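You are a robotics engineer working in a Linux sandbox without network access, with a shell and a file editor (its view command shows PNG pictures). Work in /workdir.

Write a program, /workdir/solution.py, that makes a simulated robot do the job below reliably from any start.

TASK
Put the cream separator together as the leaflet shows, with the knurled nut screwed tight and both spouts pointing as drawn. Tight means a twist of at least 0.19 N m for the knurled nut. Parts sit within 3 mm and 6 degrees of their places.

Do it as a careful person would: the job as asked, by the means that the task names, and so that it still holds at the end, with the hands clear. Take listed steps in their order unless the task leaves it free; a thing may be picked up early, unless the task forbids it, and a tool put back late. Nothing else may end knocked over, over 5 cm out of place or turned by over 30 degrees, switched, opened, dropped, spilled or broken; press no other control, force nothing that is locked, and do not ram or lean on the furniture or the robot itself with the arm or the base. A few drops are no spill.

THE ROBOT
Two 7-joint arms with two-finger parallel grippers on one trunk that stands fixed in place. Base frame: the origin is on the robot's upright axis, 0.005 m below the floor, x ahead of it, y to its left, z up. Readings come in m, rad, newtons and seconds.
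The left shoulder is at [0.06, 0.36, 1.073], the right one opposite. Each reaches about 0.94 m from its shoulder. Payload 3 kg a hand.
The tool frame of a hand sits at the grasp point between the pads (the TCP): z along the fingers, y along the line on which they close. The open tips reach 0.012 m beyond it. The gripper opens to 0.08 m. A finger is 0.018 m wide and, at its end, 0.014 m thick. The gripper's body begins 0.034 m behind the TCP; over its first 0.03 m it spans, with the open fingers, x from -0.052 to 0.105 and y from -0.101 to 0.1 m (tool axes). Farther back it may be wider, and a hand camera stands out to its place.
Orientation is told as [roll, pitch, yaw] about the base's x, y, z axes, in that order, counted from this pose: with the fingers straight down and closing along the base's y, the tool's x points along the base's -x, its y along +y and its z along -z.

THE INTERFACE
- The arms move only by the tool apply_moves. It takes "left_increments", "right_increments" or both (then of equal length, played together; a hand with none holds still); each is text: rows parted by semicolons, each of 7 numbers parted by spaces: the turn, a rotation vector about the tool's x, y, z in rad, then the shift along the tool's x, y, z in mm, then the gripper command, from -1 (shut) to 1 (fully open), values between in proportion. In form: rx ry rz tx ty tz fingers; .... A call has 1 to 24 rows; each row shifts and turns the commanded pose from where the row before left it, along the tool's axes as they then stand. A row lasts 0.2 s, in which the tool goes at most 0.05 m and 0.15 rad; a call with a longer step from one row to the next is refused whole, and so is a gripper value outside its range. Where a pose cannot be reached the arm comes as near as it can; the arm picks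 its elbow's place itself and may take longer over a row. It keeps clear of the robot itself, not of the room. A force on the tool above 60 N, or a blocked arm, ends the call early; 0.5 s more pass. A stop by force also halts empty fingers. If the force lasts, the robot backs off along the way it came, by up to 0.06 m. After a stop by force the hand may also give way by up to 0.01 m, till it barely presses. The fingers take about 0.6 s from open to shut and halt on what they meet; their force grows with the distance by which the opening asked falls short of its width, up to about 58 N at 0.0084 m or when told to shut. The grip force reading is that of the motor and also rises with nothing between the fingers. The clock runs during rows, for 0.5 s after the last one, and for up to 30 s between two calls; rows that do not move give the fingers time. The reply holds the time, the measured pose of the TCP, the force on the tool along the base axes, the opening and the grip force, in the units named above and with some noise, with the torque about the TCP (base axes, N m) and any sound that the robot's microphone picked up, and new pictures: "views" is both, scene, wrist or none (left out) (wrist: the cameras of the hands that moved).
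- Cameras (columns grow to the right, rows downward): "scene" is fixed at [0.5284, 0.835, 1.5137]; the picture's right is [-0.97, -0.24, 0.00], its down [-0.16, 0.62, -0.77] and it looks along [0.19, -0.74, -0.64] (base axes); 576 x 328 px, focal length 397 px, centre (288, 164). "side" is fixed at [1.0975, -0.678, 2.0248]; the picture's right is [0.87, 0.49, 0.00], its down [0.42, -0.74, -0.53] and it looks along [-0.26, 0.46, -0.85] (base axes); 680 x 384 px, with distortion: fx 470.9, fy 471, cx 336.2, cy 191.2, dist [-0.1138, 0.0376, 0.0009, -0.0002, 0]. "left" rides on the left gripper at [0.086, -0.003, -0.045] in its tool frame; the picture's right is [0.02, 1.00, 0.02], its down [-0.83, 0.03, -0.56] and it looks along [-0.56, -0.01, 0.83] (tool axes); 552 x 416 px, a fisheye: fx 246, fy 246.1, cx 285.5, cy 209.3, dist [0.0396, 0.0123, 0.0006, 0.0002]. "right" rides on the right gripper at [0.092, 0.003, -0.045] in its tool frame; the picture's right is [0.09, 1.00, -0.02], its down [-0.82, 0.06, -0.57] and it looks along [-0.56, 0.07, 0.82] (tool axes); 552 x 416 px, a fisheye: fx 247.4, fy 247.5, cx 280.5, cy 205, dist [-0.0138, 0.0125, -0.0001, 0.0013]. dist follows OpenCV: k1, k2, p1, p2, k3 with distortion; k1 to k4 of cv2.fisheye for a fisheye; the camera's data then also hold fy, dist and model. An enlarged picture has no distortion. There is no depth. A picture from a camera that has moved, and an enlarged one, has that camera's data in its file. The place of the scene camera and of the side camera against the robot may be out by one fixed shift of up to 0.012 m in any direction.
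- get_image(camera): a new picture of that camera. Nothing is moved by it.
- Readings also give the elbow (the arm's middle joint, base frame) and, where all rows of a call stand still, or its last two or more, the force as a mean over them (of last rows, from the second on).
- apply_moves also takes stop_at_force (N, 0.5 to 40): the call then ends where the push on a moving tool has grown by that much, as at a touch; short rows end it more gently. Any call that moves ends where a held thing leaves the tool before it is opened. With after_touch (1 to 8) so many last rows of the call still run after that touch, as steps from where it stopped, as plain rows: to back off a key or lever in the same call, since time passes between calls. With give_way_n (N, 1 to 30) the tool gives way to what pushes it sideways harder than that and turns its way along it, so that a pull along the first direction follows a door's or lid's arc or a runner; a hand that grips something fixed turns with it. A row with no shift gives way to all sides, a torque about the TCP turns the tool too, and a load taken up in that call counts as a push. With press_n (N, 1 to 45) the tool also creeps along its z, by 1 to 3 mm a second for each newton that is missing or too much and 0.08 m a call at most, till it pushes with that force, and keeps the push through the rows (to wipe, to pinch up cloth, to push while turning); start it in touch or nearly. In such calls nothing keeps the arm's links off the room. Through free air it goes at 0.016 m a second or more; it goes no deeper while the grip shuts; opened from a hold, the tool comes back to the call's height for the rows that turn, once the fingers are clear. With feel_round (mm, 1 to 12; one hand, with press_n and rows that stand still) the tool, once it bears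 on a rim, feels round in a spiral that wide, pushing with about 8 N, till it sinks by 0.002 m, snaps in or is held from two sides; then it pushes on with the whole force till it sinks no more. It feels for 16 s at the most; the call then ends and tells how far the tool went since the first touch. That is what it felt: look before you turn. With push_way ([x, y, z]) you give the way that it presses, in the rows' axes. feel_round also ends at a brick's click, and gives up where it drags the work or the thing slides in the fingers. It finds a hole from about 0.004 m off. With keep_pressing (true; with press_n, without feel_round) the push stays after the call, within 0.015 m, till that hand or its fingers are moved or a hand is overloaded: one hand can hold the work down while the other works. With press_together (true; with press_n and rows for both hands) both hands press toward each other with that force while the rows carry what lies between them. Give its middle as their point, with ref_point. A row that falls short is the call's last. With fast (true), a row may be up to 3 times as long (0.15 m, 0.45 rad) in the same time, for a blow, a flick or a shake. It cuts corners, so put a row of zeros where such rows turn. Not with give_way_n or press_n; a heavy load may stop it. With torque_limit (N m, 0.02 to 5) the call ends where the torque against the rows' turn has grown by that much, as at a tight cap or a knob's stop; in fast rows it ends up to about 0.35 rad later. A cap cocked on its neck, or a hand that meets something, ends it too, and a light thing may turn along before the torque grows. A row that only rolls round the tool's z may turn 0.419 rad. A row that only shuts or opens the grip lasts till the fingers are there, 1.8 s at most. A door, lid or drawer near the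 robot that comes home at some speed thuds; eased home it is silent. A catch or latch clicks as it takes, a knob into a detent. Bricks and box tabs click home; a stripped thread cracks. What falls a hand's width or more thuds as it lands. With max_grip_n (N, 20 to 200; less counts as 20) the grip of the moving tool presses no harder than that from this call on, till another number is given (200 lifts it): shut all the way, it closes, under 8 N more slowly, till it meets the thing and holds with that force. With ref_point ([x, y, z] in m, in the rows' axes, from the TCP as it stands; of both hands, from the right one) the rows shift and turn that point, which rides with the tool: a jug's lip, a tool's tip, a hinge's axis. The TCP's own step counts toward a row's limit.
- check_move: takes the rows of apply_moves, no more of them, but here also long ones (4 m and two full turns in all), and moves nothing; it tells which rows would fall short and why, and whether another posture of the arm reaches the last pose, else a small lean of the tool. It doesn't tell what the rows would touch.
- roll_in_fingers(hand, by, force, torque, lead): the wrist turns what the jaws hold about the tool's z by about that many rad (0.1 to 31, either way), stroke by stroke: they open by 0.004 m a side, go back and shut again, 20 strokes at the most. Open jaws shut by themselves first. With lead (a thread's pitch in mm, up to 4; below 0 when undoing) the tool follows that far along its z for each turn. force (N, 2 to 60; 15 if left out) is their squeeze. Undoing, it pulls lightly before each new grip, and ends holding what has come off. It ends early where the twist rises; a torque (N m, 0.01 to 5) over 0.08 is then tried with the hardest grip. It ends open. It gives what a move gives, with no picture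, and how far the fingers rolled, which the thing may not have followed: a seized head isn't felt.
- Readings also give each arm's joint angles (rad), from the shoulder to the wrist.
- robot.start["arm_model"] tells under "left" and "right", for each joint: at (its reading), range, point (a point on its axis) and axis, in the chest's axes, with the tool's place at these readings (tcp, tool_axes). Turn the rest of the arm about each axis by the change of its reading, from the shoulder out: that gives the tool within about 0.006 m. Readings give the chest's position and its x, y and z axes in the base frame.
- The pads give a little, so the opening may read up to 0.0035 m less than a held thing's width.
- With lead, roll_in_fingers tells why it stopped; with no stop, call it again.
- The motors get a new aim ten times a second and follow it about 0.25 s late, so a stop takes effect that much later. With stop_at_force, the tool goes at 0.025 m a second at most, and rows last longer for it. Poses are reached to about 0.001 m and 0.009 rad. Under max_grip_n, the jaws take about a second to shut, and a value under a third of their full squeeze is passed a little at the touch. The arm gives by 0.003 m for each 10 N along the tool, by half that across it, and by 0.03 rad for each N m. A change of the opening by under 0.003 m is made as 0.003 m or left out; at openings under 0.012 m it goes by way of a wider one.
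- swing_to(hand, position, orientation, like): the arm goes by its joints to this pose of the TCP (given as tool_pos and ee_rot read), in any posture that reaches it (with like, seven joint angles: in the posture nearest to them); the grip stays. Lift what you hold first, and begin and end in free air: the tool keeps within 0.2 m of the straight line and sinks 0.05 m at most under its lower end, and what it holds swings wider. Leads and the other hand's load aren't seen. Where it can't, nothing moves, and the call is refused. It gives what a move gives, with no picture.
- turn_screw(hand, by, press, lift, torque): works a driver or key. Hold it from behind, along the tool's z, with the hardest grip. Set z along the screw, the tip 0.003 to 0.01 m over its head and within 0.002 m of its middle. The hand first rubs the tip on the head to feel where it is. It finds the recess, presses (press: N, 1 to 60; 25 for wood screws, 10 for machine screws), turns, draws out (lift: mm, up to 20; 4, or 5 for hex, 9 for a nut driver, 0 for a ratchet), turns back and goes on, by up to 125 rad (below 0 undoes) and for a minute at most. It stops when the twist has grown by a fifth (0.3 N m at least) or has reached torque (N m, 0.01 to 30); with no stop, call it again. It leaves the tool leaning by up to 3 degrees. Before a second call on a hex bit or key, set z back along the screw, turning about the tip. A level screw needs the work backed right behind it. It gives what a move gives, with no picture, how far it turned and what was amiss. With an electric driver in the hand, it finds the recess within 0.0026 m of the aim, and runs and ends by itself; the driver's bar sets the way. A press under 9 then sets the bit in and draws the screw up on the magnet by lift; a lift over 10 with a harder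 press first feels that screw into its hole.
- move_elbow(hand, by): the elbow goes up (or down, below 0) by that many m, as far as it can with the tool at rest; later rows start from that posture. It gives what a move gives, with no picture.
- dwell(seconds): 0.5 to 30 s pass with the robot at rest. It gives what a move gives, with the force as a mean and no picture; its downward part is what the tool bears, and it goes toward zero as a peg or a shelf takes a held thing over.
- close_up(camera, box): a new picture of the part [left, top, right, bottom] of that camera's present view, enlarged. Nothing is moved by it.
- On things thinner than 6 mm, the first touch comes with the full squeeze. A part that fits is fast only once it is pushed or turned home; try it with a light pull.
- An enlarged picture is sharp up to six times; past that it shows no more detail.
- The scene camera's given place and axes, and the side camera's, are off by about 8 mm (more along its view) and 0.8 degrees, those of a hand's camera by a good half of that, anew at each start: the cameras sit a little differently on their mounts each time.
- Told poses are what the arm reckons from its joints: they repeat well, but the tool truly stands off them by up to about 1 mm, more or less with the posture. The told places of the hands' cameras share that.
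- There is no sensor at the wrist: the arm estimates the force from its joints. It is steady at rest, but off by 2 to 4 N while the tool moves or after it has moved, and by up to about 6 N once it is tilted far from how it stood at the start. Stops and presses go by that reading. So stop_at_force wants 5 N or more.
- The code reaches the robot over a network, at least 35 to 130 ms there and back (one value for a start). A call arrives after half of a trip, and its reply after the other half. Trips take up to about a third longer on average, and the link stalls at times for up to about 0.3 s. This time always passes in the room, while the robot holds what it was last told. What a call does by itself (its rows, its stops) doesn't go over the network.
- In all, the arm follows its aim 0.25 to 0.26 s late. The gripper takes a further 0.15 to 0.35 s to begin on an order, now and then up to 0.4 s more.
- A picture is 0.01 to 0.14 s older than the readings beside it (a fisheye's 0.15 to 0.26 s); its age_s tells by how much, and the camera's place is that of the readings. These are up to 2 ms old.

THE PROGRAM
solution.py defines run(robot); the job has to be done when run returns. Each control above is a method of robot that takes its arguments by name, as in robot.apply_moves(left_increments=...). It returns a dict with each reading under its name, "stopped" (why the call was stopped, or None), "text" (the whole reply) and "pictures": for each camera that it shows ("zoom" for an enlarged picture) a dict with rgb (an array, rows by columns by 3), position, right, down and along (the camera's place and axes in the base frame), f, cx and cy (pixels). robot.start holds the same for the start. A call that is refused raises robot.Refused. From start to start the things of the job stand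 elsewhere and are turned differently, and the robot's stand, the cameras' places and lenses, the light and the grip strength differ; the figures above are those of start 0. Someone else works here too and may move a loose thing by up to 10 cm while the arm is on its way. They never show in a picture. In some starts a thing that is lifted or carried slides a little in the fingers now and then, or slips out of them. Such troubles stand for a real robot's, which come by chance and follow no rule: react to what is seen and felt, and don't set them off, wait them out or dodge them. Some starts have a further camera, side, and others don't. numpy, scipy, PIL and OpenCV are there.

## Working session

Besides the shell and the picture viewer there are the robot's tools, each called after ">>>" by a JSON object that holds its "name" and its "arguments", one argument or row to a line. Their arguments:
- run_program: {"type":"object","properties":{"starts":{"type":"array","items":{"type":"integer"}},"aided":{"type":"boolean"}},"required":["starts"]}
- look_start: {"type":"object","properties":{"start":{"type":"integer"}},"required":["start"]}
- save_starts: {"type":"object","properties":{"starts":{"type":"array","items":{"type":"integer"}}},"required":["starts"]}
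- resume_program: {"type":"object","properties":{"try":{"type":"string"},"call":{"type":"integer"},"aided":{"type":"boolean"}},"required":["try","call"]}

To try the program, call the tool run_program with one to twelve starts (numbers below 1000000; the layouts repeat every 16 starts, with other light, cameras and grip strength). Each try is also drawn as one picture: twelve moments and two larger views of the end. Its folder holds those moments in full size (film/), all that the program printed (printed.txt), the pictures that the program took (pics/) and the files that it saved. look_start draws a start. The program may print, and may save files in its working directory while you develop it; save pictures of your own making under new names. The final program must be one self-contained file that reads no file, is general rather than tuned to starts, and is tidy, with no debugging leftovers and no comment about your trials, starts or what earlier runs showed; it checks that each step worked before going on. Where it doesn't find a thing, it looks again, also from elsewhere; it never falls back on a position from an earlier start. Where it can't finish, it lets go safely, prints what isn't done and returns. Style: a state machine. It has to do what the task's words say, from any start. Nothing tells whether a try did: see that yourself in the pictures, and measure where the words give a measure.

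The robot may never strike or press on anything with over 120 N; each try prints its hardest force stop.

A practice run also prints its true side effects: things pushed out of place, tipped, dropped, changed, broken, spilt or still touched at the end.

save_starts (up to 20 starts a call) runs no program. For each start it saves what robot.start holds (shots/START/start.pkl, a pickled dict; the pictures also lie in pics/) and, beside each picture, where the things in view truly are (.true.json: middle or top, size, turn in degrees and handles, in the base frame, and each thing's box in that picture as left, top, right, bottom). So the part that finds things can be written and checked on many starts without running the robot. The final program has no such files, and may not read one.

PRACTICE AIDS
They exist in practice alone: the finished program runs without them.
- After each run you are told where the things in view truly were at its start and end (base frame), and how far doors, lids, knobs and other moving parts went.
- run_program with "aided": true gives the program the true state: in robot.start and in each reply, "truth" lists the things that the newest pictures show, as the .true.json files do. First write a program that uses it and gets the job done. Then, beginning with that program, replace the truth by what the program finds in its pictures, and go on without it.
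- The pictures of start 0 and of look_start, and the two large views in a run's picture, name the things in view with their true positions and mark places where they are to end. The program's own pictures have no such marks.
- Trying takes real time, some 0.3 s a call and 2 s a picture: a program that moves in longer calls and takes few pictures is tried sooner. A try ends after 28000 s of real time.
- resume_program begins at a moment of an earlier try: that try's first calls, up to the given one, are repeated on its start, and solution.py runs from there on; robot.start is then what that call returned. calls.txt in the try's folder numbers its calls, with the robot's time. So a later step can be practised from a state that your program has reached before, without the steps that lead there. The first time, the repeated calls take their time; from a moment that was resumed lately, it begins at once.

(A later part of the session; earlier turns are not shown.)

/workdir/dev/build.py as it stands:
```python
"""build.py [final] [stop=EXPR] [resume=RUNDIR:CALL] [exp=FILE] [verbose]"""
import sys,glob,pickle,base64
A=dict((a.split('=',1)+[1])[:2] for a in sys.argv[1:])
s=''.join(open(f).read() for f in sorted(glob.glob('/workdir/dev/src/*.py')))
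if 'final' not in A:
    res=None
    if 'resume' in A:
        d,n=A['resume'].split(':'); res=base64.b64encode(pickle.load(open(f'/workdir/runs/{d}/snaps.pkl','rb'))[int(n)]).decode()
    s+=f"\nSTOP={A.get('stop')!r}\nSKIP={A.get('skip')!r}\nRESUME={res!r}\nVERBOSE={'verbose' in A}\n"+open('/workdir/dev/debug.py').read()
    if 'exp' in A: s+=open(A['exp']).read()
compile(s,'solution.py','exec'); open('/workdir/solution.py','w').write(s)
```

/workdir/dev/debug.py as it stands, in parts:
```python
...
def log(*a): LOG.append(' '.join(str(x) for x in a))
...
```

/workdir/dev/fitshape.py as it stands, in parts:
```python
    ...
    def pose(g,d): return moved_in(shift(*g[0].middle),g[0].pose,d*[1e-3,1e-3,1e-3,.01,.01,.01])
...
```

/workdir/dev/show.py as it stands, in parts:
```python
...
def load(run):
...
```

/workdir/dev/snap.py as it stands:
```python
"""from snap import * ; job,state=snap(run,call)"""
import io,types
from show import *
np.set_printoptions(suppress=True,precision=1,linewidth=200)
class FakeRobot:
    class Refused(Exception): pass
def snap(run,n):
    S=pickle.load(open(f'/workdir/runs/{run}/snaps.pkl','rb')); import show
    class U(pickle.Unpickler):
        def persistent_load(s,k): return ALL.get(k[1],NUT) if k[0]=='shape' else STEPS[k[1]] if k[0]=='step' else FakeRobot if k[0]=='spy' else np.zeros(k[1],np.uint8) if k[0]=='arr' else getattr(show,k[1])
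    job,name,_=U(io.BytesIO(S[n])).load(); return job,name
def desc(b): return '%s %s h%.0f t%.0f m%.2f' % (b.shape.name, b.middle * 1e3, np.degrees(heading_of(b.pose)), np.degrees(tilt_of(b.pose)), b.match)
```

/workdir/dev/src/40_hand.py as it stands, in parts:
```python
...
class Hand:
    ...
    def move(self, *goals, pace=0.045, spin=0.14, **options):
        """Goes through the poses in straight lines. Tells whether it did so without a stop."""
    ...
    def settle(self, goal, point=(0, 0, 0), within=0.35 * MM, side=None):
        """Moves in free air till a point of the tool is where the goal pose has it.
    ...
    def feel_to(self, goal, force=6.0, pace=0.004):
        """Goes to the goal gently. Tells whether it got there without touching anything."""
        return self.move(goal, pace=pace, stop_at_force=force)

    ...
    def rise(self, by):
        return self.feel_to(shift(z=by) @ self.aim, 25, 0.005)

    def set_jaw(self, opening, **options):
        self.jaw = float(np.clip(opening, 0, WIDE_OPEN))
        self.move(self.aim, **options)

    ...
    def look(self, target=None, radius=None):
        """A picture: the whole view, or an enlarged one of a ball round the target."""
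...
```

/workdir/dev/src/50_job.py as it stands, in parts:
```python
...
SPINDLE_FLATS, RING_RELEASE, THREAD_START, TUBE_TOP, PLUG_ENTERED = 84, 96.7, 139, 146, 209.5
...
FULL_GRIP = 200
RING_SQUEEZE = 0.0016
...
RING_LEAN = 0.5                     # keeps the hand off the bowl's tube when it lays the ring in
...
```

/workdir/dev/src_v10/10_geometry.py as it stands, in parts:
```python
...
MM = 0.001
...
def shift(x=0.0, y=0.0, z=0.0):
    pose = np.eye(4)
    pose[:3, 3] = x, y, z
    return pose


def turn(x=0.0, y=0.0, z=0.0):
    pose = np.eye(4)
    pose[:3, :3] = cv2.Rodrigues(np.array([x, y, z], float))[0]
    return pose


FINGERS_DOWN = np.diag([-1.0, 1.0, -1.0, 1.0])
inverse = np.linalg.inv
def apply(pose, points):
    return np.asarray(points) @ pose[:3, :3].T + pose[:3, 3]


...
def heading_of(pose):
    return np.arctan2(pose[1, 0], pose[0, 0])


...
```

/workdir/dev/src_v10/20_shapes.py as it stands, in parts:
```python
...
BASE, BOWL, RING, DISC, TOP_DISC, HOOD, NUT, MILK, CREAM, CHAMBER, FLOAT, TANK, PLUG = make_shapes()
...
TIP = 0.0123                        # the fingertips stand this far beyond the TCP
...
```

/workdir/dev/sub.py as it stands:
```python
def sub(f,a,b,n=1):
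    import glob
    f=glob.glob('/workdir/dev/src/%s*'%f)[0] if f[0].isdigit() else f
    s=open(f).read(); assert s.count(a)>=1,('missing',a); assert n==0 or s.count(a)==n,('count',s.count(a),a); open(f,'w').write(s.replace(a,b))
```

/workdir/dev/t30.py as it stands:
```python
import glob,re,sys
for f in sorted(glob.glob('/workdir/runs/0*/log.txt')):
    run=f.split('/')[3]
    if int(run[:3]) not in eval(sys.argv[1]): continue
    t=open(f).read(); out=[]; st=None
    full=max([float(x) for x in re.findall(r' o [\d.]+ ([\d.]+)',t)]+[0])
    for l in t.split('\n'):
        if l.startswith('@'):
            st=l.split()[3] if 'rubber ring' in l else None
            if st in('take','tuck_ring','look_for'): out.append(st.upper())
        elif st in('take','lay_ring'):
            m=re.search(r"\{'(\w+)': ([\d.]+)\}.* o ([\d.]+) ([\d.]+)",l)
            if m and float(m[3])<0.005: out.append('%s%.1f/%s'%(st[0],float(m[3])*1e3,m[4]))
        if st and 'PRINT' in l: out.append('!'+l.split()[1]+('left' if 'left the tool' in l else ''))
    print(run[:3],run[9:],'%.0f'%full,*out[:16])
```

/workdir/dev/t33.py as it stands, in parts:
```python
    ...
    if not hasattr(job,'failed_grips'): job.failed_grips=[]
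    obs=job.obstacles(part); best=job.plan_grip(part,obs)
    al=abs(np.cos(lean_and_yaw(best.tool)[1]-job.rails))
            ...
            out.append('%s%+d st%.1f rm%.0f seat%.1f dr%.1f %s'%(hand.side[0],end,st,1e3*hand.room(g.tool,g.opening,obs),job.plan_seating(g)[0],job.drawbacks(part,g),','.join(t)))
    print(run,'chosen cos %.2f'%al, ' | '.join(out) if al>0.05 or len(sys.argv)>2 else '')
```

View /workdir/dev/a.png

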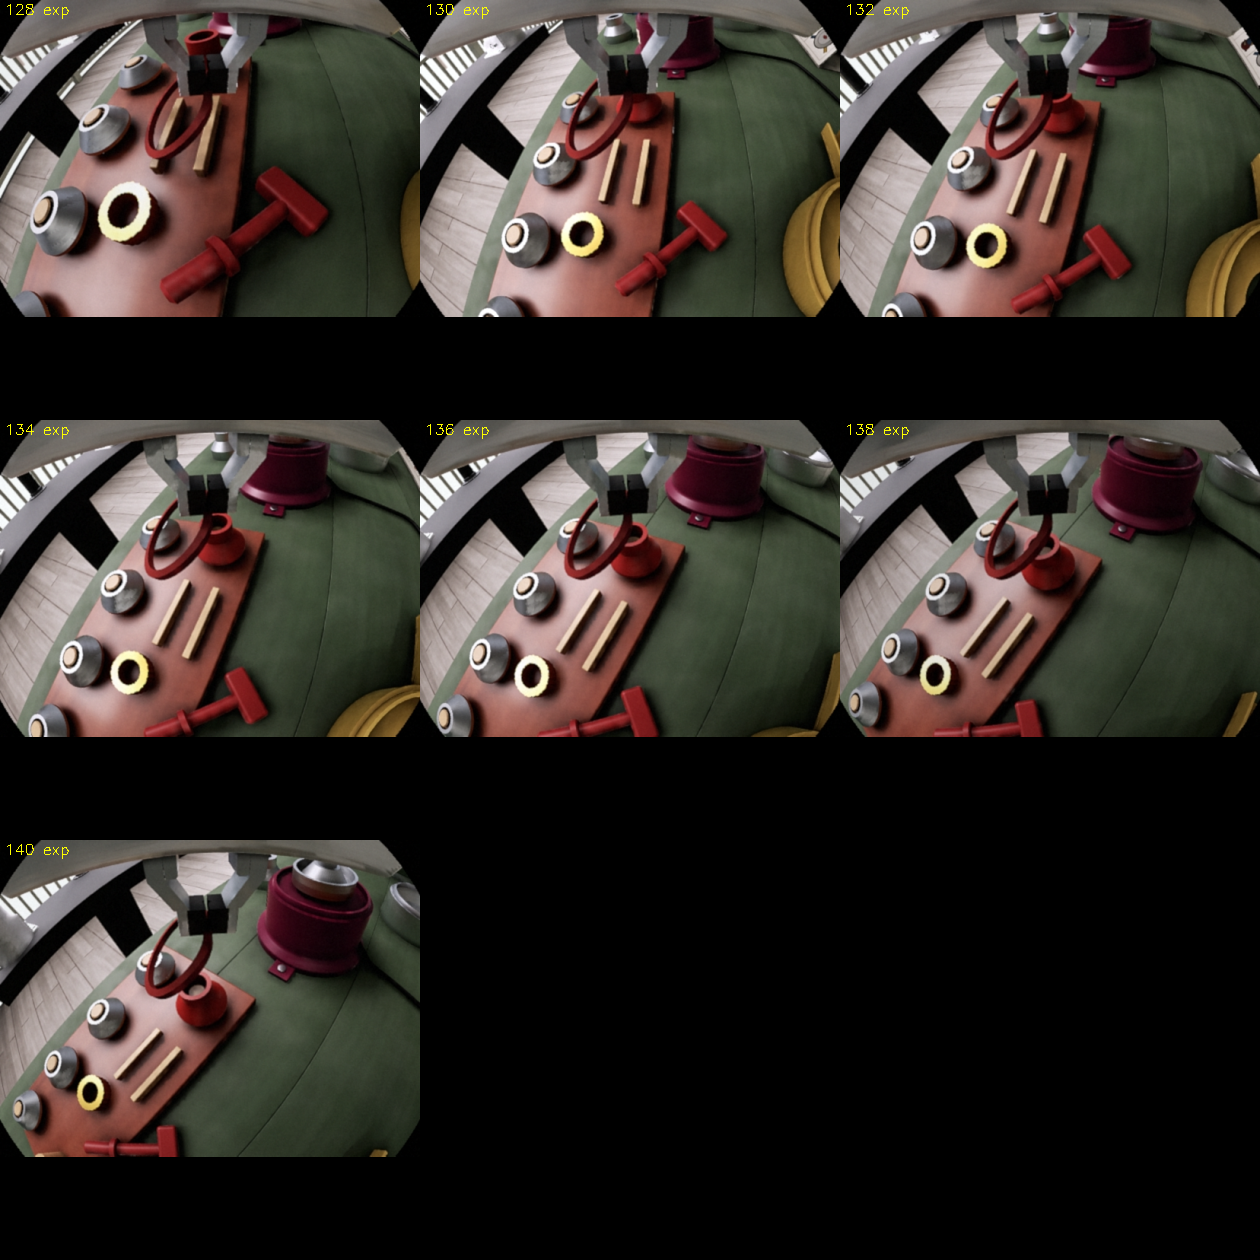

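```bash
cd /workdir/dev && cat > xr.py <<'E'

def experiment(job, spy):
    hand, grip, part = job.hand, job.grip, job.part
    def T(name='rubber ring'):
        return next((t for t in spy.last if t['name'] == name), None)
    def ring():
        hand.look(); t = T()
        return np.array(t['centre']) if t else np.zeros(3)
    def inhand(): c = ring(); return apply(inverse(hand.pose), c) * 1e3
    def jaw(): return '%.1f/%.1f' % (hand.opening * 1e3, hand.reply[hand.side + '_grip_force'])
    c0 = ring(); c = c0
    for depth, o in product((None, 0, 1), (1.6, 1.35, 0)):
        tool = shift(*(c - c0)[:2]) @ grip.tool
        hand.jaw = grip.opening
        hand.settle(shift(z=0.009) @ tool, within=0.6 * MM)
        if depth is None:
            hand.feel_to(shift(z=-0.005) @ tool, 6, 0.002); zc = hand.pose[2, 3]; log('X contact %.1f' % (1e3 * (zc - tool[2, 3])), hand.force)
            hand.settle(shift(z=zc - tool[2, 3] + 0.0005) @ tool, side=np.zeros(3))
        else: hand.settle(shift(z=depth * MM) @ tool, side=np.zeros(3))
        z = hand.pose[2, 3] - tool[2, 3]; f = hand.force[2]
        hand.set_jaw(o * MM, max_grip_n=200); a = jaw(); f2 = hand.force[2]
        hand.rise(0.03); b = jaw(); h1 = inhand()
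        up = shift(z=0.14) @ tool
        for _ in range(2): hand.move(up, shift(0, 0.1) @ up @ turn(z=-0.5), up)
        h2 = inhand()
        log('X', spy.n, depth, o, 'z%.1f F%.1f %.1f' % (z * 1e3, f, f2), a, b, jaw(), h1, h2, 'off', (c - c0) * 1e3, T('drying board')['centre'])
        back = shift(z=0.005) @ part.pose @ inverse(grip.held)
        hand.move(shift(z=0.06) @ back); hand.move(back, pace=0.01)
        hand.set_jaw(0.0065); hand.move(hand.aim @ shift(z=-0.05), pace=0.02)
        hand.move(shift(z=0.06) @ grip.tool); c = ring()
        if np.linalg.norm(c - c0) > 0.015: log('X lost', c); break
E
python3 build.py resume=076_start79:114 exp=xr.py
```

```text
(no output)
```

>>> {"name": "resume_program", "arguments": {
  "try": "076_start79",
  "call": 114,
  "aided": true
}}

```text
start 79: the program ran to its end; ended at 445 s after 160 calls; force stops 0; side effects: none; picture: runs/078_start79/film.png
truly, at the start (base frame, m): bowl bottom middle [0.834, -0.003, 0.784], turned -87.0 degrees; rubber ring middle [0.684, -0.203, 0.767]; cone disc middle [0.601, -0.134, 0.774], turned -98.0 degrees; cone disc middle [0.61, -0.211, 0.774], turned -60.0 degrees; cone disc middle [0.62, -0.288, 0.774], turned 31.0 degrees; cone disc middle [0.63, -0.365, 0.774], turned 73.0 degrees; top disc middle [0.674, -0.125, 0.781], turned -129.0 degrees; bowl hood middle [0.576, 0.04, 0.772], turned -101.0 degrees; milk spout middle [0.849, -0.265, 0.773], turned 68.0 degrees; cream spout middle [0.573, 0.367, 0.765], turned -95.0 degrees; float chamber middle [0.754, 0.223, 0.77], turned -68.0 degrees; float middle [0.608, 0.214, 0.762], turned -79.0 degrees; milk tank middle [0.746, 0.396, 0.786], turned -94.0 degrees; tap plug middle [0.72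, -0.334, 0.799], turned -175.0 degrees; knurled nut middle [0.686, -0.268, 0.763], turned -35.0 degrees; drying board middle [0.652, -0.245, 0.765], turned -83.0 degrees
truly, at the end (base frame, m): bowl bottom middle [0.707, 0.054, 0.859], turned -82.0 degrees; rubber ring middle [0.684, -0.199, 0.767]; cone disc middle [0.613, -0.13, 0.774], turned -100.0 degrees; cone disc middle [0.62, -0.206, 0.774], turned -61.0 degrees; cone disc middle [0.627, -0.283, 0.774], turned 29.0 degrees; cone disc middle [0.634, -0.361, 0.774], turned 72.0 degrees; top disc middle [0.686, -0.122, 0.781], turned -131.0 degrees; bowl hood middle [0.576, 0.04, 0.772], turned -101.0 degrees; milk spout middle [0.851, -0.264, 0.773], turned 68.0 degrees; cream spout middle [0.573, 0.367, 0.765], turned -95.0 degrees; float chamber middle [0.754, 0.223, 0.77], turned -68.0 degrees; float middle [0.608, 0.214, 0.762], turned -79.0 degrees; milk tank middle [0.746, 0.396, 0.786], turned -94.0 degrees; tap plug middle [0.749, -0.392, 0.763], turned 11.0 degrees; knurled nut middle [0.692, -0.265, 0.763], turned -37.0 degrees; drying board middle [0.661, -0.241, 0.765], turned -85.0 degrees
done 1, real 582 s
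```

```bash
cd /workdir/dev && grep "^X" ../runs/078_start79/log.txt | cut -c1-220
```

```text
X contact -0.1 [-2.4 -2.4  1.4]
X 130 None 1.6 z1.0 F-0.5 -0.2 2.3/0.7 2.3/0.4 1.5/0.7 [-1.2 20.1 24.9] [-0.5 20.6 28.1] off [0. 0. 0.] [0.652, -0.245, 0.765]
X contact -0.6 [-1.2 -1.7  0.1]
X 149 None 1.35 z-0.3 F-0.5 -0.1 0.0/28.6 0.0/28.4 0.0/29.2 [-1.5 23.9 18.4] [-3.1 22.6 19. ] off [ 1. -1.  0.] [0.652, -0.245, 0.765]
X contact -1.1 [-1.  -3.3  4.2]
X 167 None 0 z-0.8 F-1.4 1.3 0.0/27.7 0.0/27.7 0.0/27.5 [-2.4 21.3 22.3] [-1.1 22.1 20.9] off [3. 2. 0.] [0.656, -0.243, 0.765]
X 181 0 1.6 z0.2 F-0.4 -0.3 0.0/29.5 1.5/2.2 1.5/1.0 [-1.4 21.1 23.4] [-1.5 20.7 23.2] off [3. 3. 0.] [0.655, -0.243, 0.765]
X 200 0 1.35 z-0.2 F-0.1 -0.8 0.0/29.9 0.0/29.9 0.0/29.4 [-7.5 20.7 22.5] [-6.4 18.3 25.2] off [3. 2. 0.] [0.655, -0.243, 0.765]
X 218 0 0 z-0.1 F1.2 2.7 0.0/28.8 0.0/29.7 0.0/28.2 [-4.  22.6 23.8] [-3.5 22.4 21.1] off [2. 5. 0.] [0.662, -0.241, 0.765]
X 240 1 1.6 z0.7 F0.8 3.0 0.0/30.6 1.9/2.4 1.9/1.8 [-3.8 21.1 26.6] [-3.3 20.7 26.8] off [3. 1. 0.] [0.664, -0.24, 0.765]
X 254 1 1.35 z1.1 F0.4 1.6 0.0/31.6 0.0/30.6 0.0/31.1 [-4.1 20.6 27.2] [-3.2 20.4 29. ] off [ 0.  3. -1.] [0.661, -0.241, 0.765]
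X 268 1 0 z1.4 F0.2 0.8 0.0/33.2 0.0/32.7 0.0/31.8 [-3.4 20.5 25.5] [-4.2 21.2 26.5] off [1. 1. 0.] [0.661, -0.241, 0.765]
```

```bash
cd /workdir/dev && python3 - <<'E'
from sub import sub
sub('50','''for lean in (0.2 * (across > 0.95), RING_LEAN)))''','''for lean in (0.35 * (across > 0.95), RING_LEAN)))''')
E
sed -i "s/print(run,'chosen cos %.2f'%al,/print(run,'cos %.2f side %+d room %.1f'%(al,np.sign(best.tool[0,3]-part.middle[0]),1e3*best.hand.room(best.tool,best.opening,obs)),best.hand.side[0],/" t33.py; python3 t33.py '(56,59,63,65,72)' | cut -c1-44 | paste - - -
```

```text
056_start49 cos 0.00 side +1 room 6.4 r 	056_start50 cos 0.97 side +1 room 3.0 r r+1 	056_start51 cos 0.38 side -1 room 6.6 r r+1 
056_start52 cos 0.99 side +1 room 3.5 r r+1 	056_start53 cos 0.97 side +1 room 3.4 r r+1 	056_start54 cos 0.00 side +1 room 3.3 r 
056_start55 cos 0.71 side +1 room 6.5 r r+1 	059_start55 cos 0.71 side +1 room 6.5 r r+1 	059_start57 cos 0.99 side +1 room 3.5 r r+1 
059_start58 cos 0.00 side +1 room 5.9 r 	059_start59 cos 0.00 side +1 room 6.4 r 	059_start60 cos 0.50 side +1 room 6.6 r r+1 
059_start62 cos 0.99 side +1 room 3.2 r r+1 	059_start63 cos 1.00 side +1 room 3.1 r r+1 	059_start64 cos 0.00 side -1 room 6.5 r 
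059_start65 cos 0.00 side +1 room 6.4 r 	059_start66 cos 0.97 side +1 room 3.0 r r+1 	059_start67 cos 0.38 side -1 room 6.6 r r+1 
063_start61 cos 0.61 side +1 room 6.2 r r+1 	065_start68 cos 0.99 side +1 room 3.8 r r+1 	065_start69 cos 0.99 side +1 room 3.8 r r+1 
065_start70 cos 0.00 side +1 room 3.8 r 	065_start71 cos 0.71 side +1 room 6.5 r r+1 	065_start72 cos 0.38 side -1 room 6.0 r r+1 
065_start73 cos 0.99 side +1 room 3.2 r r+1 	065_start74 cos 0.00 side +1 room 6.4 r 	065_start75 cos 0.00 side +1 room 6.4 r 
072_start76 cos 0.61 side +1 room 7.0 r r+1 	072_start77 cos 0.61 side +1 room 6.2 r r+1 	072_start78 cos 0.79 side +1 room 5.5 r r+1 
072_start79 cos 1.00 side +1 room 3.1 r r+1 	072_start80 cos 0.00 side -1 room 6.9 r 	072_start81 cos 0.00 side +1 room 6.4 r 
072_start82 cos 0.97 side +1 room 3.0 r r+1 	072_start83 cos 0.38 side -1 room 6.6 r r+1 	
```

```bash
cd /workdir/dev && python3 - <<'E'
from sub import sub
sub('50','''                if shape is RING:       # the tips get well round it between its rails, or leaning beside them
                    across = abs(np.cos(heading_of(part.pose) + yaw - self.rails))
                    across *= part.bottom > self.table + 0.014
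                    yield 6 * (0.05 < across < 0.95), grip(*(wall @ turn(x=-side * lean) @ fingers
                                                             for lean in (0.35 * (across > 0.95), RING_LEAN)))
''','''                if shape is RING:
                    for cost, lean, rise in self.ring_leans(part, yaw):
                        yield cost, grip(wall @ shift(z=rise) @ turn(x=-side * lean) @ fingers,
                                         wall @ turn(x=-side * RING_LEAN) @ fingers)
''')
sub('50','''    def plan_seating(self, grip):
''','''    def ring_leans(self, ring, yaw):
        """Cost, lean and rise of the fingers, whose tips have to get round the ring and miss its rails."""
        across = abs(np.cos(heading_of(ring.pose) + yaw - self.rails))
        if across < 0.05 or ring.bottom < self.table + 0.014:
            return [(0, 0.0, 0.0)]
        if across < 0.95:
            return [(7, 0.0, 0.0)]
        return [(12 * less, 0.35 - less, 0.008 * less) for less in (0, 0.05, 0.1, 0.15)]

    def plan_seating(self, grip):
''')
sub('50','''RING: [(0, 0, 36, 19)]}                                 # columns''','''RING: [(x, 0, 19, 19) for x in (-24, 0, 24)]}           # columns''')
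E
sed -i "s/print(run,'cos %.2f side %+d room %.1f'%(al,/print(run[9:],'l%.2f cos %.2f side %+d room %.1f'%(np.linalg.norm(lean_and_yaw(best.tool)[0]),al,/; s/    obs=job.obstacles(part);/    job.fixtures=[f for f in job.fixtures if f[2]==0.04]; job.map_board(); obs=job.obstacles(part);/" t33.py; python3 t33.py '(56,59,63,65,72)' | cut -c1-37 | paste - - -
```

```text
49 l0.35 cos 0.97 side +1 room 7.6 r 	50 l0.30 cos 0.99 side +1 room 8.9 r 	51 l0.20 cos 1.00 side +1 room 8.5 r 
52 l0.35 cos 0.99 side +1 room 7.1 r 	53 l0.35 cos 0.97 side +1 room 6.7 r 	54 l0.35 cos 1.00 side +1 room 7.6 r 
55 l0.20 cos 0.97 side +1 room 8.5 r 	55 l0.20 cos 0.97 side +1 room 9.2 r 	57 l0.35 cos 0.97 side +1 room 7.4 r 
58 l0.00 cos 0.00 side +1 room 5.9 r 	59 l0.35 cos 0.97 side +1 room 7.6 r 	60 l0.20 cos 0.99 side +1 room 8.4 r 
62 l0.35 cos 0.97 side +1 room 7.3 r 	63 l0.35 cos 1.00 side +1 room 7.4 r 	64 l0.35 cos 0.97 side +1 room 7.2 r 
65 l0.35 cos 0.97 side +1 room 7.6 r 	66 l0.35 cos 0.97 side +1 room 7.7 r 	67 l0.20 cos 1.00 side +1 room 8.5 r 
61 l0.35 cos 0.99 side +1 room 7.0 r 	68 l0.35 cos 0.99 side +1 room 7.4 r 	69 l0.35 cos 0.99 side +1 room 7.1 r 
70 l0.35 cos 1.00 side +1 room 7.4 r 	71 l0.20 cos 0.97 side +1 room 8.4 r 	72 l0.35 cos 1.00 side +1 room 7.3 r 
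73 l0.35 cos 0.97 side +1 room 7.1 r 	74 l0.00 cos 0.00 side +1 room 6.4 r 	75 l0.35 cos 0.97 side +1 room 7.6 r 
76 l0.20 cos 0.99 side +1 room 8.9 r 	77 l0.35 cos 0.99 side +1 room 7.0 r 	78 l0.34 cos 0.97 side +1 room 6.9 r 
79 l0.35 cos 1.00 side +1 room 7.4 r 	80 l0.35 cos 0.97 side +1 room 7.6 r 	81 l0.35 cos 0.97 side +1 room 7.6 r 
82 l0.30 cos 0.99 side +1 room 8.9 r 	83 l0.20 cos 1.00 side +1 room 8.5 r 	
```

```bash
cd /workdir/dev && python3 build.py 'stop=done==2' && cat > t35.py <<'E'
"""what moved, by the truths of the looks"""
import pickle,sys,glob,numpy as np
for f in sorted(glob.glob(f'/workdir/runs/{sys.argv[1]}*/views.pkl')):
    V=pickle.load(open(f,'rb')); first={}; last={}
    for r in V:
        for t in r['truth']:
            first.setdefault(t['name'],np.array(t['centre'])); last[t['name']]=np.array(t['centre'])
    print(f.split('/')[3],[(n,round(1e3*np.linalg.norm(last[n]-first[n]))) for n in first if n not in('cone disc','bowl bottom','rubber ring') and np.linalg.norm(last[n]-first[n])>0.0015])
E
```

```text
(no output)
```

>>> {"name": "run_program", "arguments": {
  "starts": [72,61,83,76,71,80],
  "aided": true
}}

```text
start 72: the program ran to its end; ended at 339 s after 175 calls; force stops 0; side effects: none; picture: runs/079_start72/film.png
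truly, at the start (base frame, m): bowl bottom middle [0.854, -0.154, 0.78], turned -122.0 degrees; rubber ring middle [0.672, -0.262, 0.762]; cone disc middle [0.594, -0.181, 0.769], turned 142.0 degrees; cone disc middle [0.594, -0.262, 0.769], turned 126.0 degrees; cone disc middle [0.594, -0.343, 0.769], turned 20.0 degrees; cone disc middle [0.594, -0.424, 0.769], turned -177.0 degrees; top disc middle [0.672, -0.181, 0.776], turned -101.0 degrees; bowl hood middle [0.598, 0.092, 0.767], turned -71.0 degrees; milk spout middle [0.62, 0.316, 0.768], turned -88.0 degrees; cream spout middle [0.89, -0.295, 0.759], turned 79.0 degrees; float chamber middle [0.87, 0.159, 0.764], turned -102.0 degrees; float middle [0.719, 0.136, 0.756], turned -98.0 degrees; milk tank middle [0.847, 0.415, 0.782], turned -69.0 degrees; tap plug middle [0.675, -0.396, 0.795], turned 34.0 degrees; knurled nut middle [0.649, -0.326, 0.757], turned 171.0 degrees; drying board middle [0.633, -0.302, 0.76], turned -90.0 degrees
truly, at the end (base frame, m): bowl bottom middle [0.725, -0.002, 0.857], turned -147.0 degrees; rubber ring middle [0.726, -0.003, 0.828]; cone disc middle [0.594, -0.181, 0.769], turned 142.0 degrees; cone disc middle [0.594, -0.262, 0.769], turned 126.0 degrees; cone disc middle [0.594, -0.343, 0.769], turned 20.0 degrees; cone disc middle [0.594, -0.424, 0.769], turned -177.0 degrees; top disc middle [0.672, -0.181, 0.776], turned -101.0 degrees; bowl hood middle [0.598, 0.092, 0.767], turned -71.0 degrees; milk spout middle [0.62, 0.316, 0.768], turned -88.0 degrees; cream spout middle [0.89, -0.295, 0.759], turned 79.0 degrees; float chamber middle [0.87, 0.159, 0.764], turned -102.0 degrees; float middle [0.719, 0.136, 0.756], turned -98.0 degrees; milk tank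 middle [0.847, 0.415, 0.782], turned -69.0 degrees; tap plug middle [0.675, -0.396, 0.795], turned 34.0 degrees; knurled nut middle [0.649, -0.326, 0.757], turned 171.0 degrees; drying board middle [0.633, -0.302, 0.76], turned -90.0 degrees
approach: the bowl bottom is no longer where it was
done 2, real 369 s

start 61: the program ran to its end; ended at 405 s after 203 calls; force stops 0; side effects: none; picture: runs/079_start61/film.png
truly, at the start (base frame, m): bowl bottom middle [0.832, -0.195, 0.784], turned -113.0 degrees; rubber ring middle [0.643, -0.306, 0.767]; cone disc middle [0.589, -0.217, 0.774], turned 134.0 degrees; cone disc middle [0.573, -0.291, 0.774], turned -57.0 degrees; cone disc middle [0.557, -0.364, 0.774], turned -20.0 degrees; cone disc middle [0.542, -0.438, 0.774], turned 21.0 degrees; top disc middle [0.66, -0.232, 0.78], turned 90.0 degrees; bowl hood middle [0.581, -0.034, 0.772], turned -114.0 degrees; milk spout middle [0.677, 0.244, 0.773], turned -108.0 degrees; cream spout middle [0.847, -0.361, 0.765], turned 99.0 degrees; float chamber middle [0.826, 0.019, 0.77], turned -72.0 degrees; float middle [0.675, 0.011, 0.762], turned -101.0 degrees; milk tank middle [0.883, 0.248, 0.786], turned -95.0 degrees; tap plug middle [0.597, -0.439, 0.798], turned -40.0 degrees; knurled nut middle [0.612, -0.362, 0.763], turned -90.0 degrees; drying board middle [0.601, -0.335, 0.765], turned -102.0 degrees
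truly, at the end (base frame, m): bowl bottom middle [0.706, -0.087, 0.856], turned -163.0 degrees; rubber ring middle [0.706, -0.089, 0.829]; cone disc middle [0.589, -0.217, 0.774], turned 134.0 degrees; cone disc middle [0.573, -0.291, 0.774], turned -57.0 degrees; cone disc middle [0.557, -0.364, 0.774], turned -20.0 degrees; cone disc middle [0.542, -0.438, 0.774], turned 21.0 degrees; top disc middle [0.66, -0.232, 0.78], turned 90.0 degrees; bowl hood middle [0.581, -0.034, 0.772], turned -114.0 degrees; milk spout middle [0.677, 0.244, 0.773], turned -108.0 degrees; cream spout middle [0.847, -0.361, 0.765], turned 99.0 degrees; float chamber middle [0.826, 0.019, 0.77], turned -72.0 degrees; float middle [0.675, 0.011, 0.762], turned -101.0 degrees; milk tank middle [0.883, 0.248, 0.786], turned -95.0 degrees; tap plug middle [0.597, -0.439, 0.798], turned -40.0 degrees; knurled nut middle [0.612, -0.362, 0.763], turned -90.0 degrees; drying board middle [0.601, -0.335, 0.765], turned -102.0 degrees
done 2, real 523 s

start 83: the program ran to its end; ended at 244 s after 129 calls; force stops 0; side effects: none; picture: runs/079_start83/film.png
truly, at the start (base frame, m): bowl bottom middle [0.808, -0.12, 0.783], turned -103.0 degrees; rubber ring middle [0.656, -0.25, 0.768]; cone disc middle [0.596, -0.171, 0.773], turned 55.0 degrees; cone disc middle [0.587, -0.242, 0.773], turned -154.0 degrees; cone disc middle [0.577, -0.313, 0.773], turned -177.0 degrees; cone disc middle [0.567, -0.384, 0.773], turned 41.0 degrees; top disc middle [0.664, -0.18, 0.78], turned -150.0 degrees; bowl hood middle [0.677, 0.063, 0.771], turned -52.0 degrees; milk spout middle [0.624, 0.254, 0.772], turned -74.0 degrees; cream spout middle [0.818, -0.274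, 0.765], turned 73.0 degrees; float chamber middle [0.804, 0.166, 0.77], turned -70.0 degrees; float middle [0.583, 0.091, 0.762], turned -98.0 degrees; milk tank middle [0.821, 0.362, 0.785], turned -99.0 degrees; tap plug middle [0.649, -0.378, 0.796], turned -48.0 degrees; knurled nut middle [0.666, -0.307, 0.763], turned -131.0 degrees; drying board middle [0.616, -0.282, 0.765], turned -98.0 degrees
truly, at the end (base frame, m): bowl bottom middle [0.725, -0.048, 0.852], turned -100.0 degrees; rubber ring middle [0.724, -0.047, 0.826]; cone disc middle [0.596, -0.171, 0.773], turned 55.0 degrees; cone disc middle [0.587, -0.242, 0.773], turned -154.0 degrees; cone disc middle [0.577, -0.313, 0.773], turned -177.0 degrees; cone disc middle [0.567, -0.384, 0.773], turned 41.0 degrees; top disc middle [0.664, -0.18, 0.78], turned -150.0 degrees; bowl hood middle [0.677, 0.063, 0.771], turned -52.0 degrees; milk spout middle [0.624, 0.254, 0.772], turned -74.0 degrees; cream spout middle [0.818, -0.274, 0.765], turned 73.0 degrees; float chamber middle [0.804, 0.166, 0.77], turned -70.0 degrees; float middle [0.583, 0.091, 0.762], turned -98.0 degrees; milk tank middle [0.821, 0.362, 0.785], turned -99.0 degrees; tap plug middle [0.649, -0.378, 0.796], turned -48.0 degrees; knurled nut middle [0.666, -0.307, 0.763], turned -131.0 degrees; drying board middle [0.616, -0.282, 0.765], turned -98.0 degrees
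done 2, real 271 s

start 76: the program ran to its end; ended at 268 s after 143 calls; force stops 0; side effects: none; picture: runs/079_start76/film.png
truly, at the start (base frame, m): bowl bottom middle [0.851, -0.149, 0.784], turned -83.0 degrees; rubber ring middle [0.616, -0.334, 0.768]; cone disc middle [0.555, -0.259, 0.774], turned 54.0 degrees; cone disc middle [0.547, -0.33, 0.774], turned 54.0 degrees; cone disc middle [0.538, -0.401, 0.774], turned -100.0 degrees; cone disc middle [0.529, -0.472, 0.774], turned -2.0 degrees; top disc middle [0.624, -0.267, 0.78], turned 25.0 degrees; bowl hood middle [0.716, 0.102, 0.772], turned -88.0 degrees; milk spout middle [0.676, 0.25, 0.773], turned -110.0 degrees; cream spout middle [0.781, -0.347, 0.766], turned 88.0 degrees; float chamber middle [0.85, 0.004, 0.77], turned -91.0 degrees; float middle [0.575, -0.064, 0.763], turned -133.0 degrees; milk tank middle [0.858, 0.293, 0.786], turned -82.0 degrees; tap plug middle [0.601, -0.46, 0.797], turned -125.0 degrees; knurled nut middle [0.61, -0.406, 0.764], turned 54.0 degrees; drying board middle [0.576, -0.369, 0.766], turned -97.0 degrees
truly, at the end (base frame, m): bowl bottom middle [0.707, -0.089, 0.852], turned -97.0 degrees; rubber ring middle [0.708, -0.089, 0.827]; cone disc middle [0.555, -0.259, 0.774], turned 54.0 degrees; cone disc middle [0.547, -0.33, 0.774], turned 54.0 degrees; cone disc middle [0.538, -0.401, 0.774], turned -100.0 degrees; cone disc middle [0.529, -0.472, 0.774], turned -2.0 degrees; top disc middle [0.624, -0.267, 0.78], turned 25.0 degrees; bowl hood middle [0.716, 0.102, 0.772], turned -88.0 degrees; milk spout middle [0.676, 0.25, 0.773], turned -110.0 degrees; cream spout middle [0.781, -0.347, 0.766], turned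 88.0 degrees; float chamber middle [0.85, 0.004, 0.77], turned -91.0 degrees; float middle [0.575, -0.064, 0.763], turned -133.0 degrees; milk tank middle [0.858, 0.293, 0.786], turned -82.0 degrees; tap plug middle [0.601, -0.46, 0.797], turned -125.0 degrees; knurled nut middle [0.61, -0.406, 0.764], turned 54.0 degrees; drying board middle [0.576, -0.369, 0.766], turned -97.0 degrees
done 2, real 304 s

start 71: the program ran to its end; ended at 295 s after 164 calls; force stops 0; side effects: none; picture: runs/079_start71/film.png
truly, at the start (base frame, m): bowl bottom middle [0.856, -0.279, 0.773], turned -91.0 degrees; rubber ring middle [0.641, -0.309, 0.757]; cone disc middle [0.606, -0.215, 0.763], turned 157.0 degrees; cone disc middle [0.576, -0.283, 0.763], turned -141.0 degrees; cone disc middle [0.546, -0.35, 0.763], turned -33.0 degrees; cone disc middle [0.515, -0.417, 0.763], turned -132.0 degrees; top disc middle [0.671, -0.244, 0.77], turned -66.0 degrees; bowl hood middle [0.606, -0.052, 0.762], turned -117.0 degrees; milk spout middle [0.783, -0.438, 0.762], turned 112.0 degrees; cream spout middle [0.873, 0.262, 0.755], turned 84.0 degrees; float chamber middle [0.865, 0.061, 0.76], turned -121.0 degrees; float middle [0.669, -0.008, 0.752], turned -122.0 degrees; milk tank middle [0.699, 0.189, 0.775], turned -105.0 degrees; tap plug middle [0.57, -0.43, 0.787], turned -61.0 degrees; knurled nut middle [0.62, -0.386, 0.753], turned 113.0 degrees; drying board middle [0.593, -0.331, 0.755], turned -114.0 degrees
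truly, at the end (base frame, m): bowl bottom middle [0.734, -0.12, 0.844], turned -46.0 degrees; rubber ring middle [0.734, -0.12, 0.818]; cone disc middle [0.606, -0.215, 0.763], turned 157.0 degrees; cone disc middle [0.576, -0.283, 0.763], turned -141.0 degrees; cone disc middle [0.546, -0.35, 0.763], turned -33.0 degrees; cone disc middle [0.515, -0.417, 0.763], turned -132.0 degrees; top disc middle [0.671, -0.244, 0.77], turned -66.0 degrees; bowl hood middle [0.606, -0.052, 0.762], turned -117.0 degrees; milk spout middle [0.783, -0.438, 0.762], turned 112.0 degrees; cream spout middle [0.873, 0.262, 0.755], turned 84.0 degrees; float chamber middle [0.865, 0.061, 0.76], turned -121.0 degrees; float middle [0.669, -0.008, 0.752], turned -122.0 degrees; milk tank middle [0.699, 0.189, 0.775], turned -105.0 degrees; tap plug middle [0.57, -0.43, 0.787], turned -61.0 degrees; knurled nut middle [0.62, -0.386, 0.753], turned 113.0 degrees; drying board middle [0.593, -0.331, 0.755], turned -114.0 degrees
done 2, real 328 s

start 80: the program ran to its end; ended at 227 s after 120 calls; force stops 0; side effects: none; picture: runs/079_start80/film.png
truly, at the start (base frame, m): bowl bottom middle [0.596, 0.047, 0.782], turned -91.0 degrees; rubber ring middle [0.678, -0.29, 0.766]; cone disc middle [0.615, -0.208, 0.772], turned -163.0 degrees; cone disc middle [0.607, -0.282, 0.772], turned -16.0 degrees; cone disc middle [0.599, -0.357, 0.772], turned -140.0 degrees; cone disc middle [0.591, -0.431, 0.772], turned -45.0 degrees; top disc middle [0.686, -0.216, 0.778], turned -99.0 degrees; bowl hood middle [0.84, -0.152, 0.77], turned -92.0 degrees; milk spout middle [0.634, 0.315, 0.771], turned -94.0 degrees; cream spout middle [0.887, -0.294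, 0.763], turned 75.0 degrees; float chamber middle [0.856, 0.061, 0.768], turned -142.0 degrees; float middle [0.578, 0.174, 0.76], turned -109.0 degrees; milk tank middle [0.849, 0.412, 0.784], turned -86.0 degrees; tap plug middle [0.648, -0.453, 0.796], turned -130.0 degrees; knurled nut middle [0.677, -0.378, 0.761], turned 103.0 degrees; drying board middle [0.639, -0.323, 0.763], turned -96.0 degrees
truly, at the end (base frame, m): bowl bottom middle [0.725, -0.003, 0.854], turned -92.0 degrees; rubber ring middle [0.726, -0.003, 0.827]; cone disc middle [0.615, -0.208, 0.772], turned -163.0 degrees; cone disc middle [0.607, -0.282, 0.772], turned -16.0 degrees; cone disc middle [0.599, -0.357, 0.772], turned -140.0 degrees; cone disc middle [0.591, -0.431, 0.772], turned -45.0 degrees; top disc middle [0.686, -0.216, 0.778], turned -99.0 degrees; bowl hood middle [0.84, -0.152, 0.77], turned -92.0 degrees; milk spout middle [0.634, 0.315, 0.771], turned -94.0 degrees; cream spout middle [0.887, -0.294, 0.763], turned 75.0 degrees; float chamber middle [0.856, 0.061, 0.768], turned -142.0 degrees; float middle [0.578, 0.174, 0.76], turned -109.0 degrees; milk tank middle [0.849, 0.412, 0.784], turned -86.0 degrees; tap plug middle [0.648, -0.453, 0.796], turned -130.0 degrees; knurled nut middle [0.677, -0.378, 0.761], turned 103.0 degrees; drying board middle [0.639, -0.323, 0.763], turned -96.0 degrees
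done 2, real 270 s
```

```bash
cd /workdir/dev && python3 t30.py '(79,)'; for f in ../runs/079*/log.txt; do awk '/take rubber/,/carry/' $f | grep "#" | head -2 | cut -c30-120; done
```

```text
079 61 37 TAKE t2.0/0.1 t2.0/0.1 l2.0/0.2 TUCK_RING TUCK_RING TUCK_RING TUCK_RING
079 71 33 TAKE t2.2/4.2 t2.2/4.7 l2.2/4.2
079 72 36 TAKE t1.9/2.9 t1.9/2.5 l1.9/2.6
079 76 34 TAKE t0.0/33.8 t1.8/2.2 l1.8/2.1
079 80 31 TAKE t0.0/29.2 t2.5/2.6 l2.5/2.3
079 83 33 TAKE t1.9/5.7 t1.9/6.1 l1.9/5.6
 8} [ 673.1 -316.8  777.1] F [-2.0, 0.3, 2.3] Tz -0.01 o 0.0163 0.1 
0} [ 672.9 -316.8  776.9] F [-2.0, 0.4, 2.3] Tz -0.01 o 0.002 0.1 
 8} [ 669.3 -313.3  766.9] F [0.3, -2.1, 0.8] Tz 0.1 o 0.0166 0.0 
0} [ 669.4 -313.3  766.9] F [0.3, -2.0, 0.8] Tz 0.09 o 0.0022 4.2 
 8} [ 705.5 -261.7  768.9] F [0.1, -1.4, 0.8] Tz 0.07 o 0.0167 0.0 
0} [ 705.4 -261.7  768.9] F [-0.2, -1.3, 0.7] Tz 0.08 o 0.0019 2.9 
 8} [ 643.8 -334.   777.9] F [4.5, 0.7, -0.7] Tz 0.23 o 0.0161 0.0 
0} [ 643.7 -333.7  777.9] F [3.7, 0.1, -0.8] Tz 0.26 o 0.0 33.8 
 8} [ 708.3 -285.1  773.8] F [-0.6, -0.1, -0.1] Tz 0.36 o 0.0159 0.1 
0} [ 708.3 -285.1  773.7] F [-0.5, -0.3, -0.1] Tz 0.36 o 0.0 29.2 
 8} [ 683.1 -252.9  776.8] F [0.5, -0.4, 2.6] Tz 0.42 o 0.0163 0.1 
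0} [ 683.1 -252.9  776.7] F [0.5, -0.2, 2.7] Tz 0.42 o 0.0019 5.7 
```

```bash
cd /workdir/dev && awk '/take rubber/,0' ../runs/079_start61/log.txt | awk '/fit#/{l=$0;next} {if(l){print l;l=""}; print}' | cut -c1-150 | head -40; python3 - <<'E'
from sub import sub
sub('50','''            hand.set_jaw(RING_SQUEEZE, max_grip_n=FULL_GRIP)
''','''            hand.set_jaw(RING_SQUEEZE, max_grip_n=FULL_GRIP)
            if hand.grip_force < 1:                         # so loosely held, it would swing down
                hand.set_jaw(0, max_grip_n=20)
''')
sub('40','''        self.squeezing = self.opening > 0.0007 and reply[f"{self.side}_grip_force"] > 8
''','''        self.grip_force = reply[f"{self.side}_grip_force"]
        self.squeezing = self.opening > 0.0007 and self.grip_force > 8
''')
E
```

```text
@135 t260 r276/326MB take rubber ring right
      #138  {'stop_at_force': 8} [ 673.1 -316.8  777.1] F [-2.0, 0.3, 2.3] Tz -0.01 o 0.0163 0.1 
      #139  {'max_grip_n': 200} [ 672.9 -316.8  776.9] F [-2.0, 0.4, 2.3] Tz -0.01 o 0.002 0.1 
      #140  {'stop_at_force': 25} [ 672.9 -316.8  806.2] F [-2.1, 0.4, 2.6] Tz 0.03 o 0.002 0.1 
@140 t268 r287/326MB carry rubber ring right
@141 t271 r293/326MB lay_ring rubber ring right
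      #143  {'stop_at_force': 6.0} [ 731.1 -108.7  855.1] F [-2.2, 1.3, 0.4] Tz 0.12 o 0.002 0.2 
      #147  {'max_grip_n': 200} [ 730.8 -109.5  853.3] F [-1.3, 0.3, -1.6] Tz 0.06 o 0.006 0.1 
@148 t282 r323/326MB check rubber ring right
    fit#154 3 rubber ring [706.3 -87.2 827.4] h-22.3 t2.0 m0.12 TRUE-seen [ 5.8 -7.8  8.8] yaw None tilt None z 0.839
@154 t294 r339/326MB tuck_ring rubber ring right
      #156  {'stop_at_force': 6.0} [ 737.6 -129.9  850.3] F [-1.7, -1.1, 2.2] Tz 0.1 o 0.0 27.7 
      #160  {'stop_at_force': 6.0} [ 729.  -117.9  851.9] F [-1.6, -0.1, 0.8] Tz 0.01 o 0.0 28.4 
@161 t313 r368/326MB check rubber ring right
    fit#167 3 rubber ring [706.2 -87.5 827.2] h-22.2 t0.8 m0.13 TRUE-seen [ 4.8 -7.5  8. ] yaw None tilt None z 0.839
@167 t324 r382/326MB tuck_ring rubber ring right
      #169  {'stop_at_force': 6.0} [ 733.3 -133.4  851.3] F [-2.3, 0.2, 0.3] Tz 0.16 o 0.0 28.1 
      #172  {'stop_at_force': 6.0} [ 725.  -119.3  851.1] F [-1.6, 0.0, -0.5] Tz 0.12 o 0.0 27.5 
@173 t341 r414/326MB check rubber ring right
    fit#179 3 rubber ring [706.3 -87.4 827.4] h-22.2 t1.2 m0.11 TRUE-seen [ 2.7 -8.6  7.8] yaw None tilt None z 0.839
@179 t353 r429/326MB tuck_ring rubber ring right
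      #181  {'stop_at_force': 6.0} [ 720.9 -136.9  850.6] F [-1.5, 1.3, 2.3] Tz 0.16 o 0.0 25.1 
      #187  {'stop_at_force': 6.0} [ 717.7 -122.5  850.6] F [-1.4, 0.5, 1.1] Tz -0.05 o 0.0 25.4 
@188 t374 r481/326MB check rubber ring right
    fit#194 3 rubber ring [706.3 -87.3 827.4] h-22.2 t1.7 m0.14 TRUE-seen [ 0.8 -8.7  7.8] yaw None tilt None z 0.839
@194 t384 r494/326MB tuck_ring rubber ring right
      #196  {'stop_at_force': 6.0} [ 722.4 -134.2  851.1] F [-0.4, 0.1, 0.5] Tz 0.19 o 0.0 28.0 
      #200  {'stop_at_force': 6.0} [ 718.3 -122.4  850.8] F [-1.2, -1.4, 0.0] Tz 0.01 o 0.0 28.2 
@201 t403 r520/326MB check rubber ring right
```

```bash
cd /workdir/dev && python3 - <<'E'
from sub import sub
sub('50','''        tools = [[frame @ turn(z=off) @ shift(radius + 0.009, 0, 90 * self.size + 0.001 + TIP) @ FINGERS_DOWN
''','''        height = OVER_BOWL_RIM * self.size + TIP + 0.0007 * (self.setbacks % 2 == 0)
        tools = [[frame @ turn(z=off) @ shift(radius + 0.009, 0, height) @ FINGERS_DOWN
''')
sub('50','''SPINDLE_FLATS, RING_RELEASE, THREAD_START, TUBE_TOP, PLUG_ENTERED = 84, 96.7, 139, 146, 209.5
''','''SPINDLE_FLATS, OVER_BOWL_RIM, RING_RELEASE = 84, 89.8, 96.7
THREAD_START, TUBE_TOP, PLUG_ENTERED = 139, 146, 209.5
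''')
E
python3 build.py resume=079_start61:154 'stop=done==2'
```

```text
(no output)
```

>>> {"name": "resume_program", "arguments": {
  "try": "079_start61",
  "call": 154,
  "aided": true
}}

```text
start 61: the program ran to its end; ended at 316 s after 11 calls; force stops 0; side effects: none; picture: runs/080_start61/film.png
truly, at the start (base frame, m): bowl bottom middle [0.832, -0.195, 0.784], turned -113.0 degrees; rubber ring middle [0.643, -0.306, 0.767]; cone disc middle [0.589, -0.217, 0.774], turned 134.0 degrees; cone disc middle [0.573, -0.291, 0.774], turned -57.0 degrees; cone disc middle [0.557, -0.364, 0.774], turned -20.0 degrees; cone disc middle [0.542, -0.438, 0.774], turned 21.0 degrees; top disc middle [0.66, -0.232, 0.78], turned 90.0 degrees; bowl hood middle [0.581, -0.034, 0.772], turned -114.0 degrees; milk spout middle [0.677, 0.244, 0.773], turned -108.0 degrees; cream spout middle [0.847, -0.361, 0.765], turned 99.0 degrees; float chamber middle [0.826, 0.019, 0.77], turned -72.0 degrees; float middle [0.675, 0.011, 0.762], turned -101.0 degrees; milk tank middle [0.883, 0.248, 0.786], turned -95.0 degrees; tap plug middle [0.597, -0.439, 0.798], turned -40.0 degrees; knurled nut middle [0.612, -0.362, 0.763], turned -90.0 degrees; drying board middle [0.601, -0.335, 0.765], turned -102.0 degrees
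truly, at the end (base frame, m): bowl bottom middle [0.706, -0.087, 0.856], turned -161.0 degrees; rubber ring middle [0.706, -0.087, 0.829]; cone disc middle [0.589, -0.217, 0.774], turned 134.0 degrees; cone disc middle [0.573, -0.291, 0.774], turned -57.0 degrees; cone disc middle [0.557, -0.364, 0.774], turned -20.0 degrees; cone disc middle [0.542, -0.438, 0.774], turned 21.0 degrees; top disc middle [0.66, -0.232, 0.78], turned 90.0 degrees; bowl hood middle [0.581, -0.034, 0.772], turned -114.0 degrees; milk spout middle [0.677, 0.244, 0.773], turned -108.0 degrees; cream spout middle [0.847, -0.361, 0.765], turned 99.0 degrees; float chamber middle [0.826, 0.019, 0.77], turned -72.0 degrees; float middle [0.675, 0.011, 0.762], turned -101.0 degrees; milk tank middle [0.883, 0.248, 0.786], turned -95.0 degrees; tap plug middle [0.597, -0.439, 0.798], turned -40.0 degrees; knurled nut middle [0.612, -0.362, 0.763], turned -90.0 degrees; drying board middle [0.601, -0.335, 0.765], turned -102.0 degrees
done 2, real 35 s
```

```bash
cd /workdir/dev && awk '/fit#/{l=$0;next} {if(l){print l;l=""}; print}' ../runs/080_start61/log.txt | cut -c1-150 | head -20; python3 build.py resume=079_start61:135 'stop=done==2'
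```

```text
@154 t0 r0/86MB tuck_ring rubber ring right
      #156  {'stop_at_force': 6.0} [ 737.2 -129.8  849.9] F [-1.7, -0.2, 2.7] Tz 0.11 o 0.0 27.9 
      #162  {'stop_at_force': 6.0} [ 729.3 -118.1  849.1] F [-0.6, 0.2, 0.3] Tz 0.12 o 0.0 27.6 
@163 t314 r31/95MB check rubber ring right
```

>>> {"name": "resume_program", "arguments": {
  "try": "079_start61",
  "call": 135,
  "aided": true
}}

```text
start 61: the program ran to its end; ended at 1585 s after 551 calls; force stops 0; side effects: none; picture: runs/081_start61/film.png
truly, at the start (base frame, m): bowl bottom middle [0.832, -0.195, 0.784], turned -113.0 degrees; rubber ring middle [0.643, -0.306, 0.767]; cone disc middle [0.589, -0.217, 0.774], turned 134.0 degrees; cone disc middle [0.573, -0.291, 0.774], turned -57.0 degrees; cone disc middle [0.557, -0.364, 0.774], turned -20.0 degrees; cone disc middle [0.542, -0.438, 0.774], turned 21.0 degrees; top disc middle [0.66, -0.232, 0.78], turned 90.0 degrees; bowl hood middle [0.581, -0.034, 0.772], turned -114.0 degrees; milk spout middle [0.677, 0.244, 0.773], turned -108.0 degrees; cream spout middle [0.847, -0.361, 0.765], turned 99.0 degrees; float chamber middle [0.826, 0.019, 0.77], turned -72.0 degrees; float middle [0.675, 0.011, 0.762], turned -101.0 degrees; milk tank middle [0.883, 0.248, 0.786], turned -95.0 degrees; tap plug middle [0.597, -0.439, 0.798], turned -40.0 degrees; knurled nut middle [0.612, -0.362, 0.763], turned -90.0 degrees; drying board middle [0.601, -0.335, 0.765], turned -102.0 degrees
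truly, at the end (base frame, m): bowl bottom middle [0.706, -0.087, 0.856], turned -163.0 degrees; rubber ring middle [0.705, -0.086, 0.829]; cone disc middle [0.589, -0.217, 0.774], turned 134.0 degrees; cone disc middle [0.573, -0.291, 0.774], turned -57.0 degrees; cone disc middle [0.557, -0.364, 0.774], turned -20.0 degrees; cone disc middle [0.542, -0.438, 0.774], turned 21.0 degrees; top disc middle [0.66, -0.232, 0.78], turned 90.0 degrees; bowl hood middle [0.581, -0.034, 0.772], turned -114.0 degrees; milk spout middle [0.677, 0.244, 0.773], turned -108.0 degrees; cream spout middle [0.847, -0.361, 0.765], turned 99.0 degrees; float chamber middle [0.826, 0.019, 0.77], turned -72.0 degrees; float middle [0.675, 0.011, 0.762], turned -101.0 degrees; milk tank middle [0.883, 0.248, 0.786], turned -95.0 degrees; tap plug middle [0.597, -0.439, 0.798], turned -40.0 degrees; knurled nut middle [0.612, -0.362, 0.763], turned -90.0 degrees; drying board middle [0.601, -0.335, 0.765], turned -102.0 degrees
check: the rubber ring isn't seen on its seat
look_for: the rubber ring wasn't found
look_for: the rubber ring wasn't found
look_for: the rubber ring wasn't found
draw_near: the rubber ring can't be reached
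draw_near: the rubber ring can't be reached
done 2, real 1229 s
```

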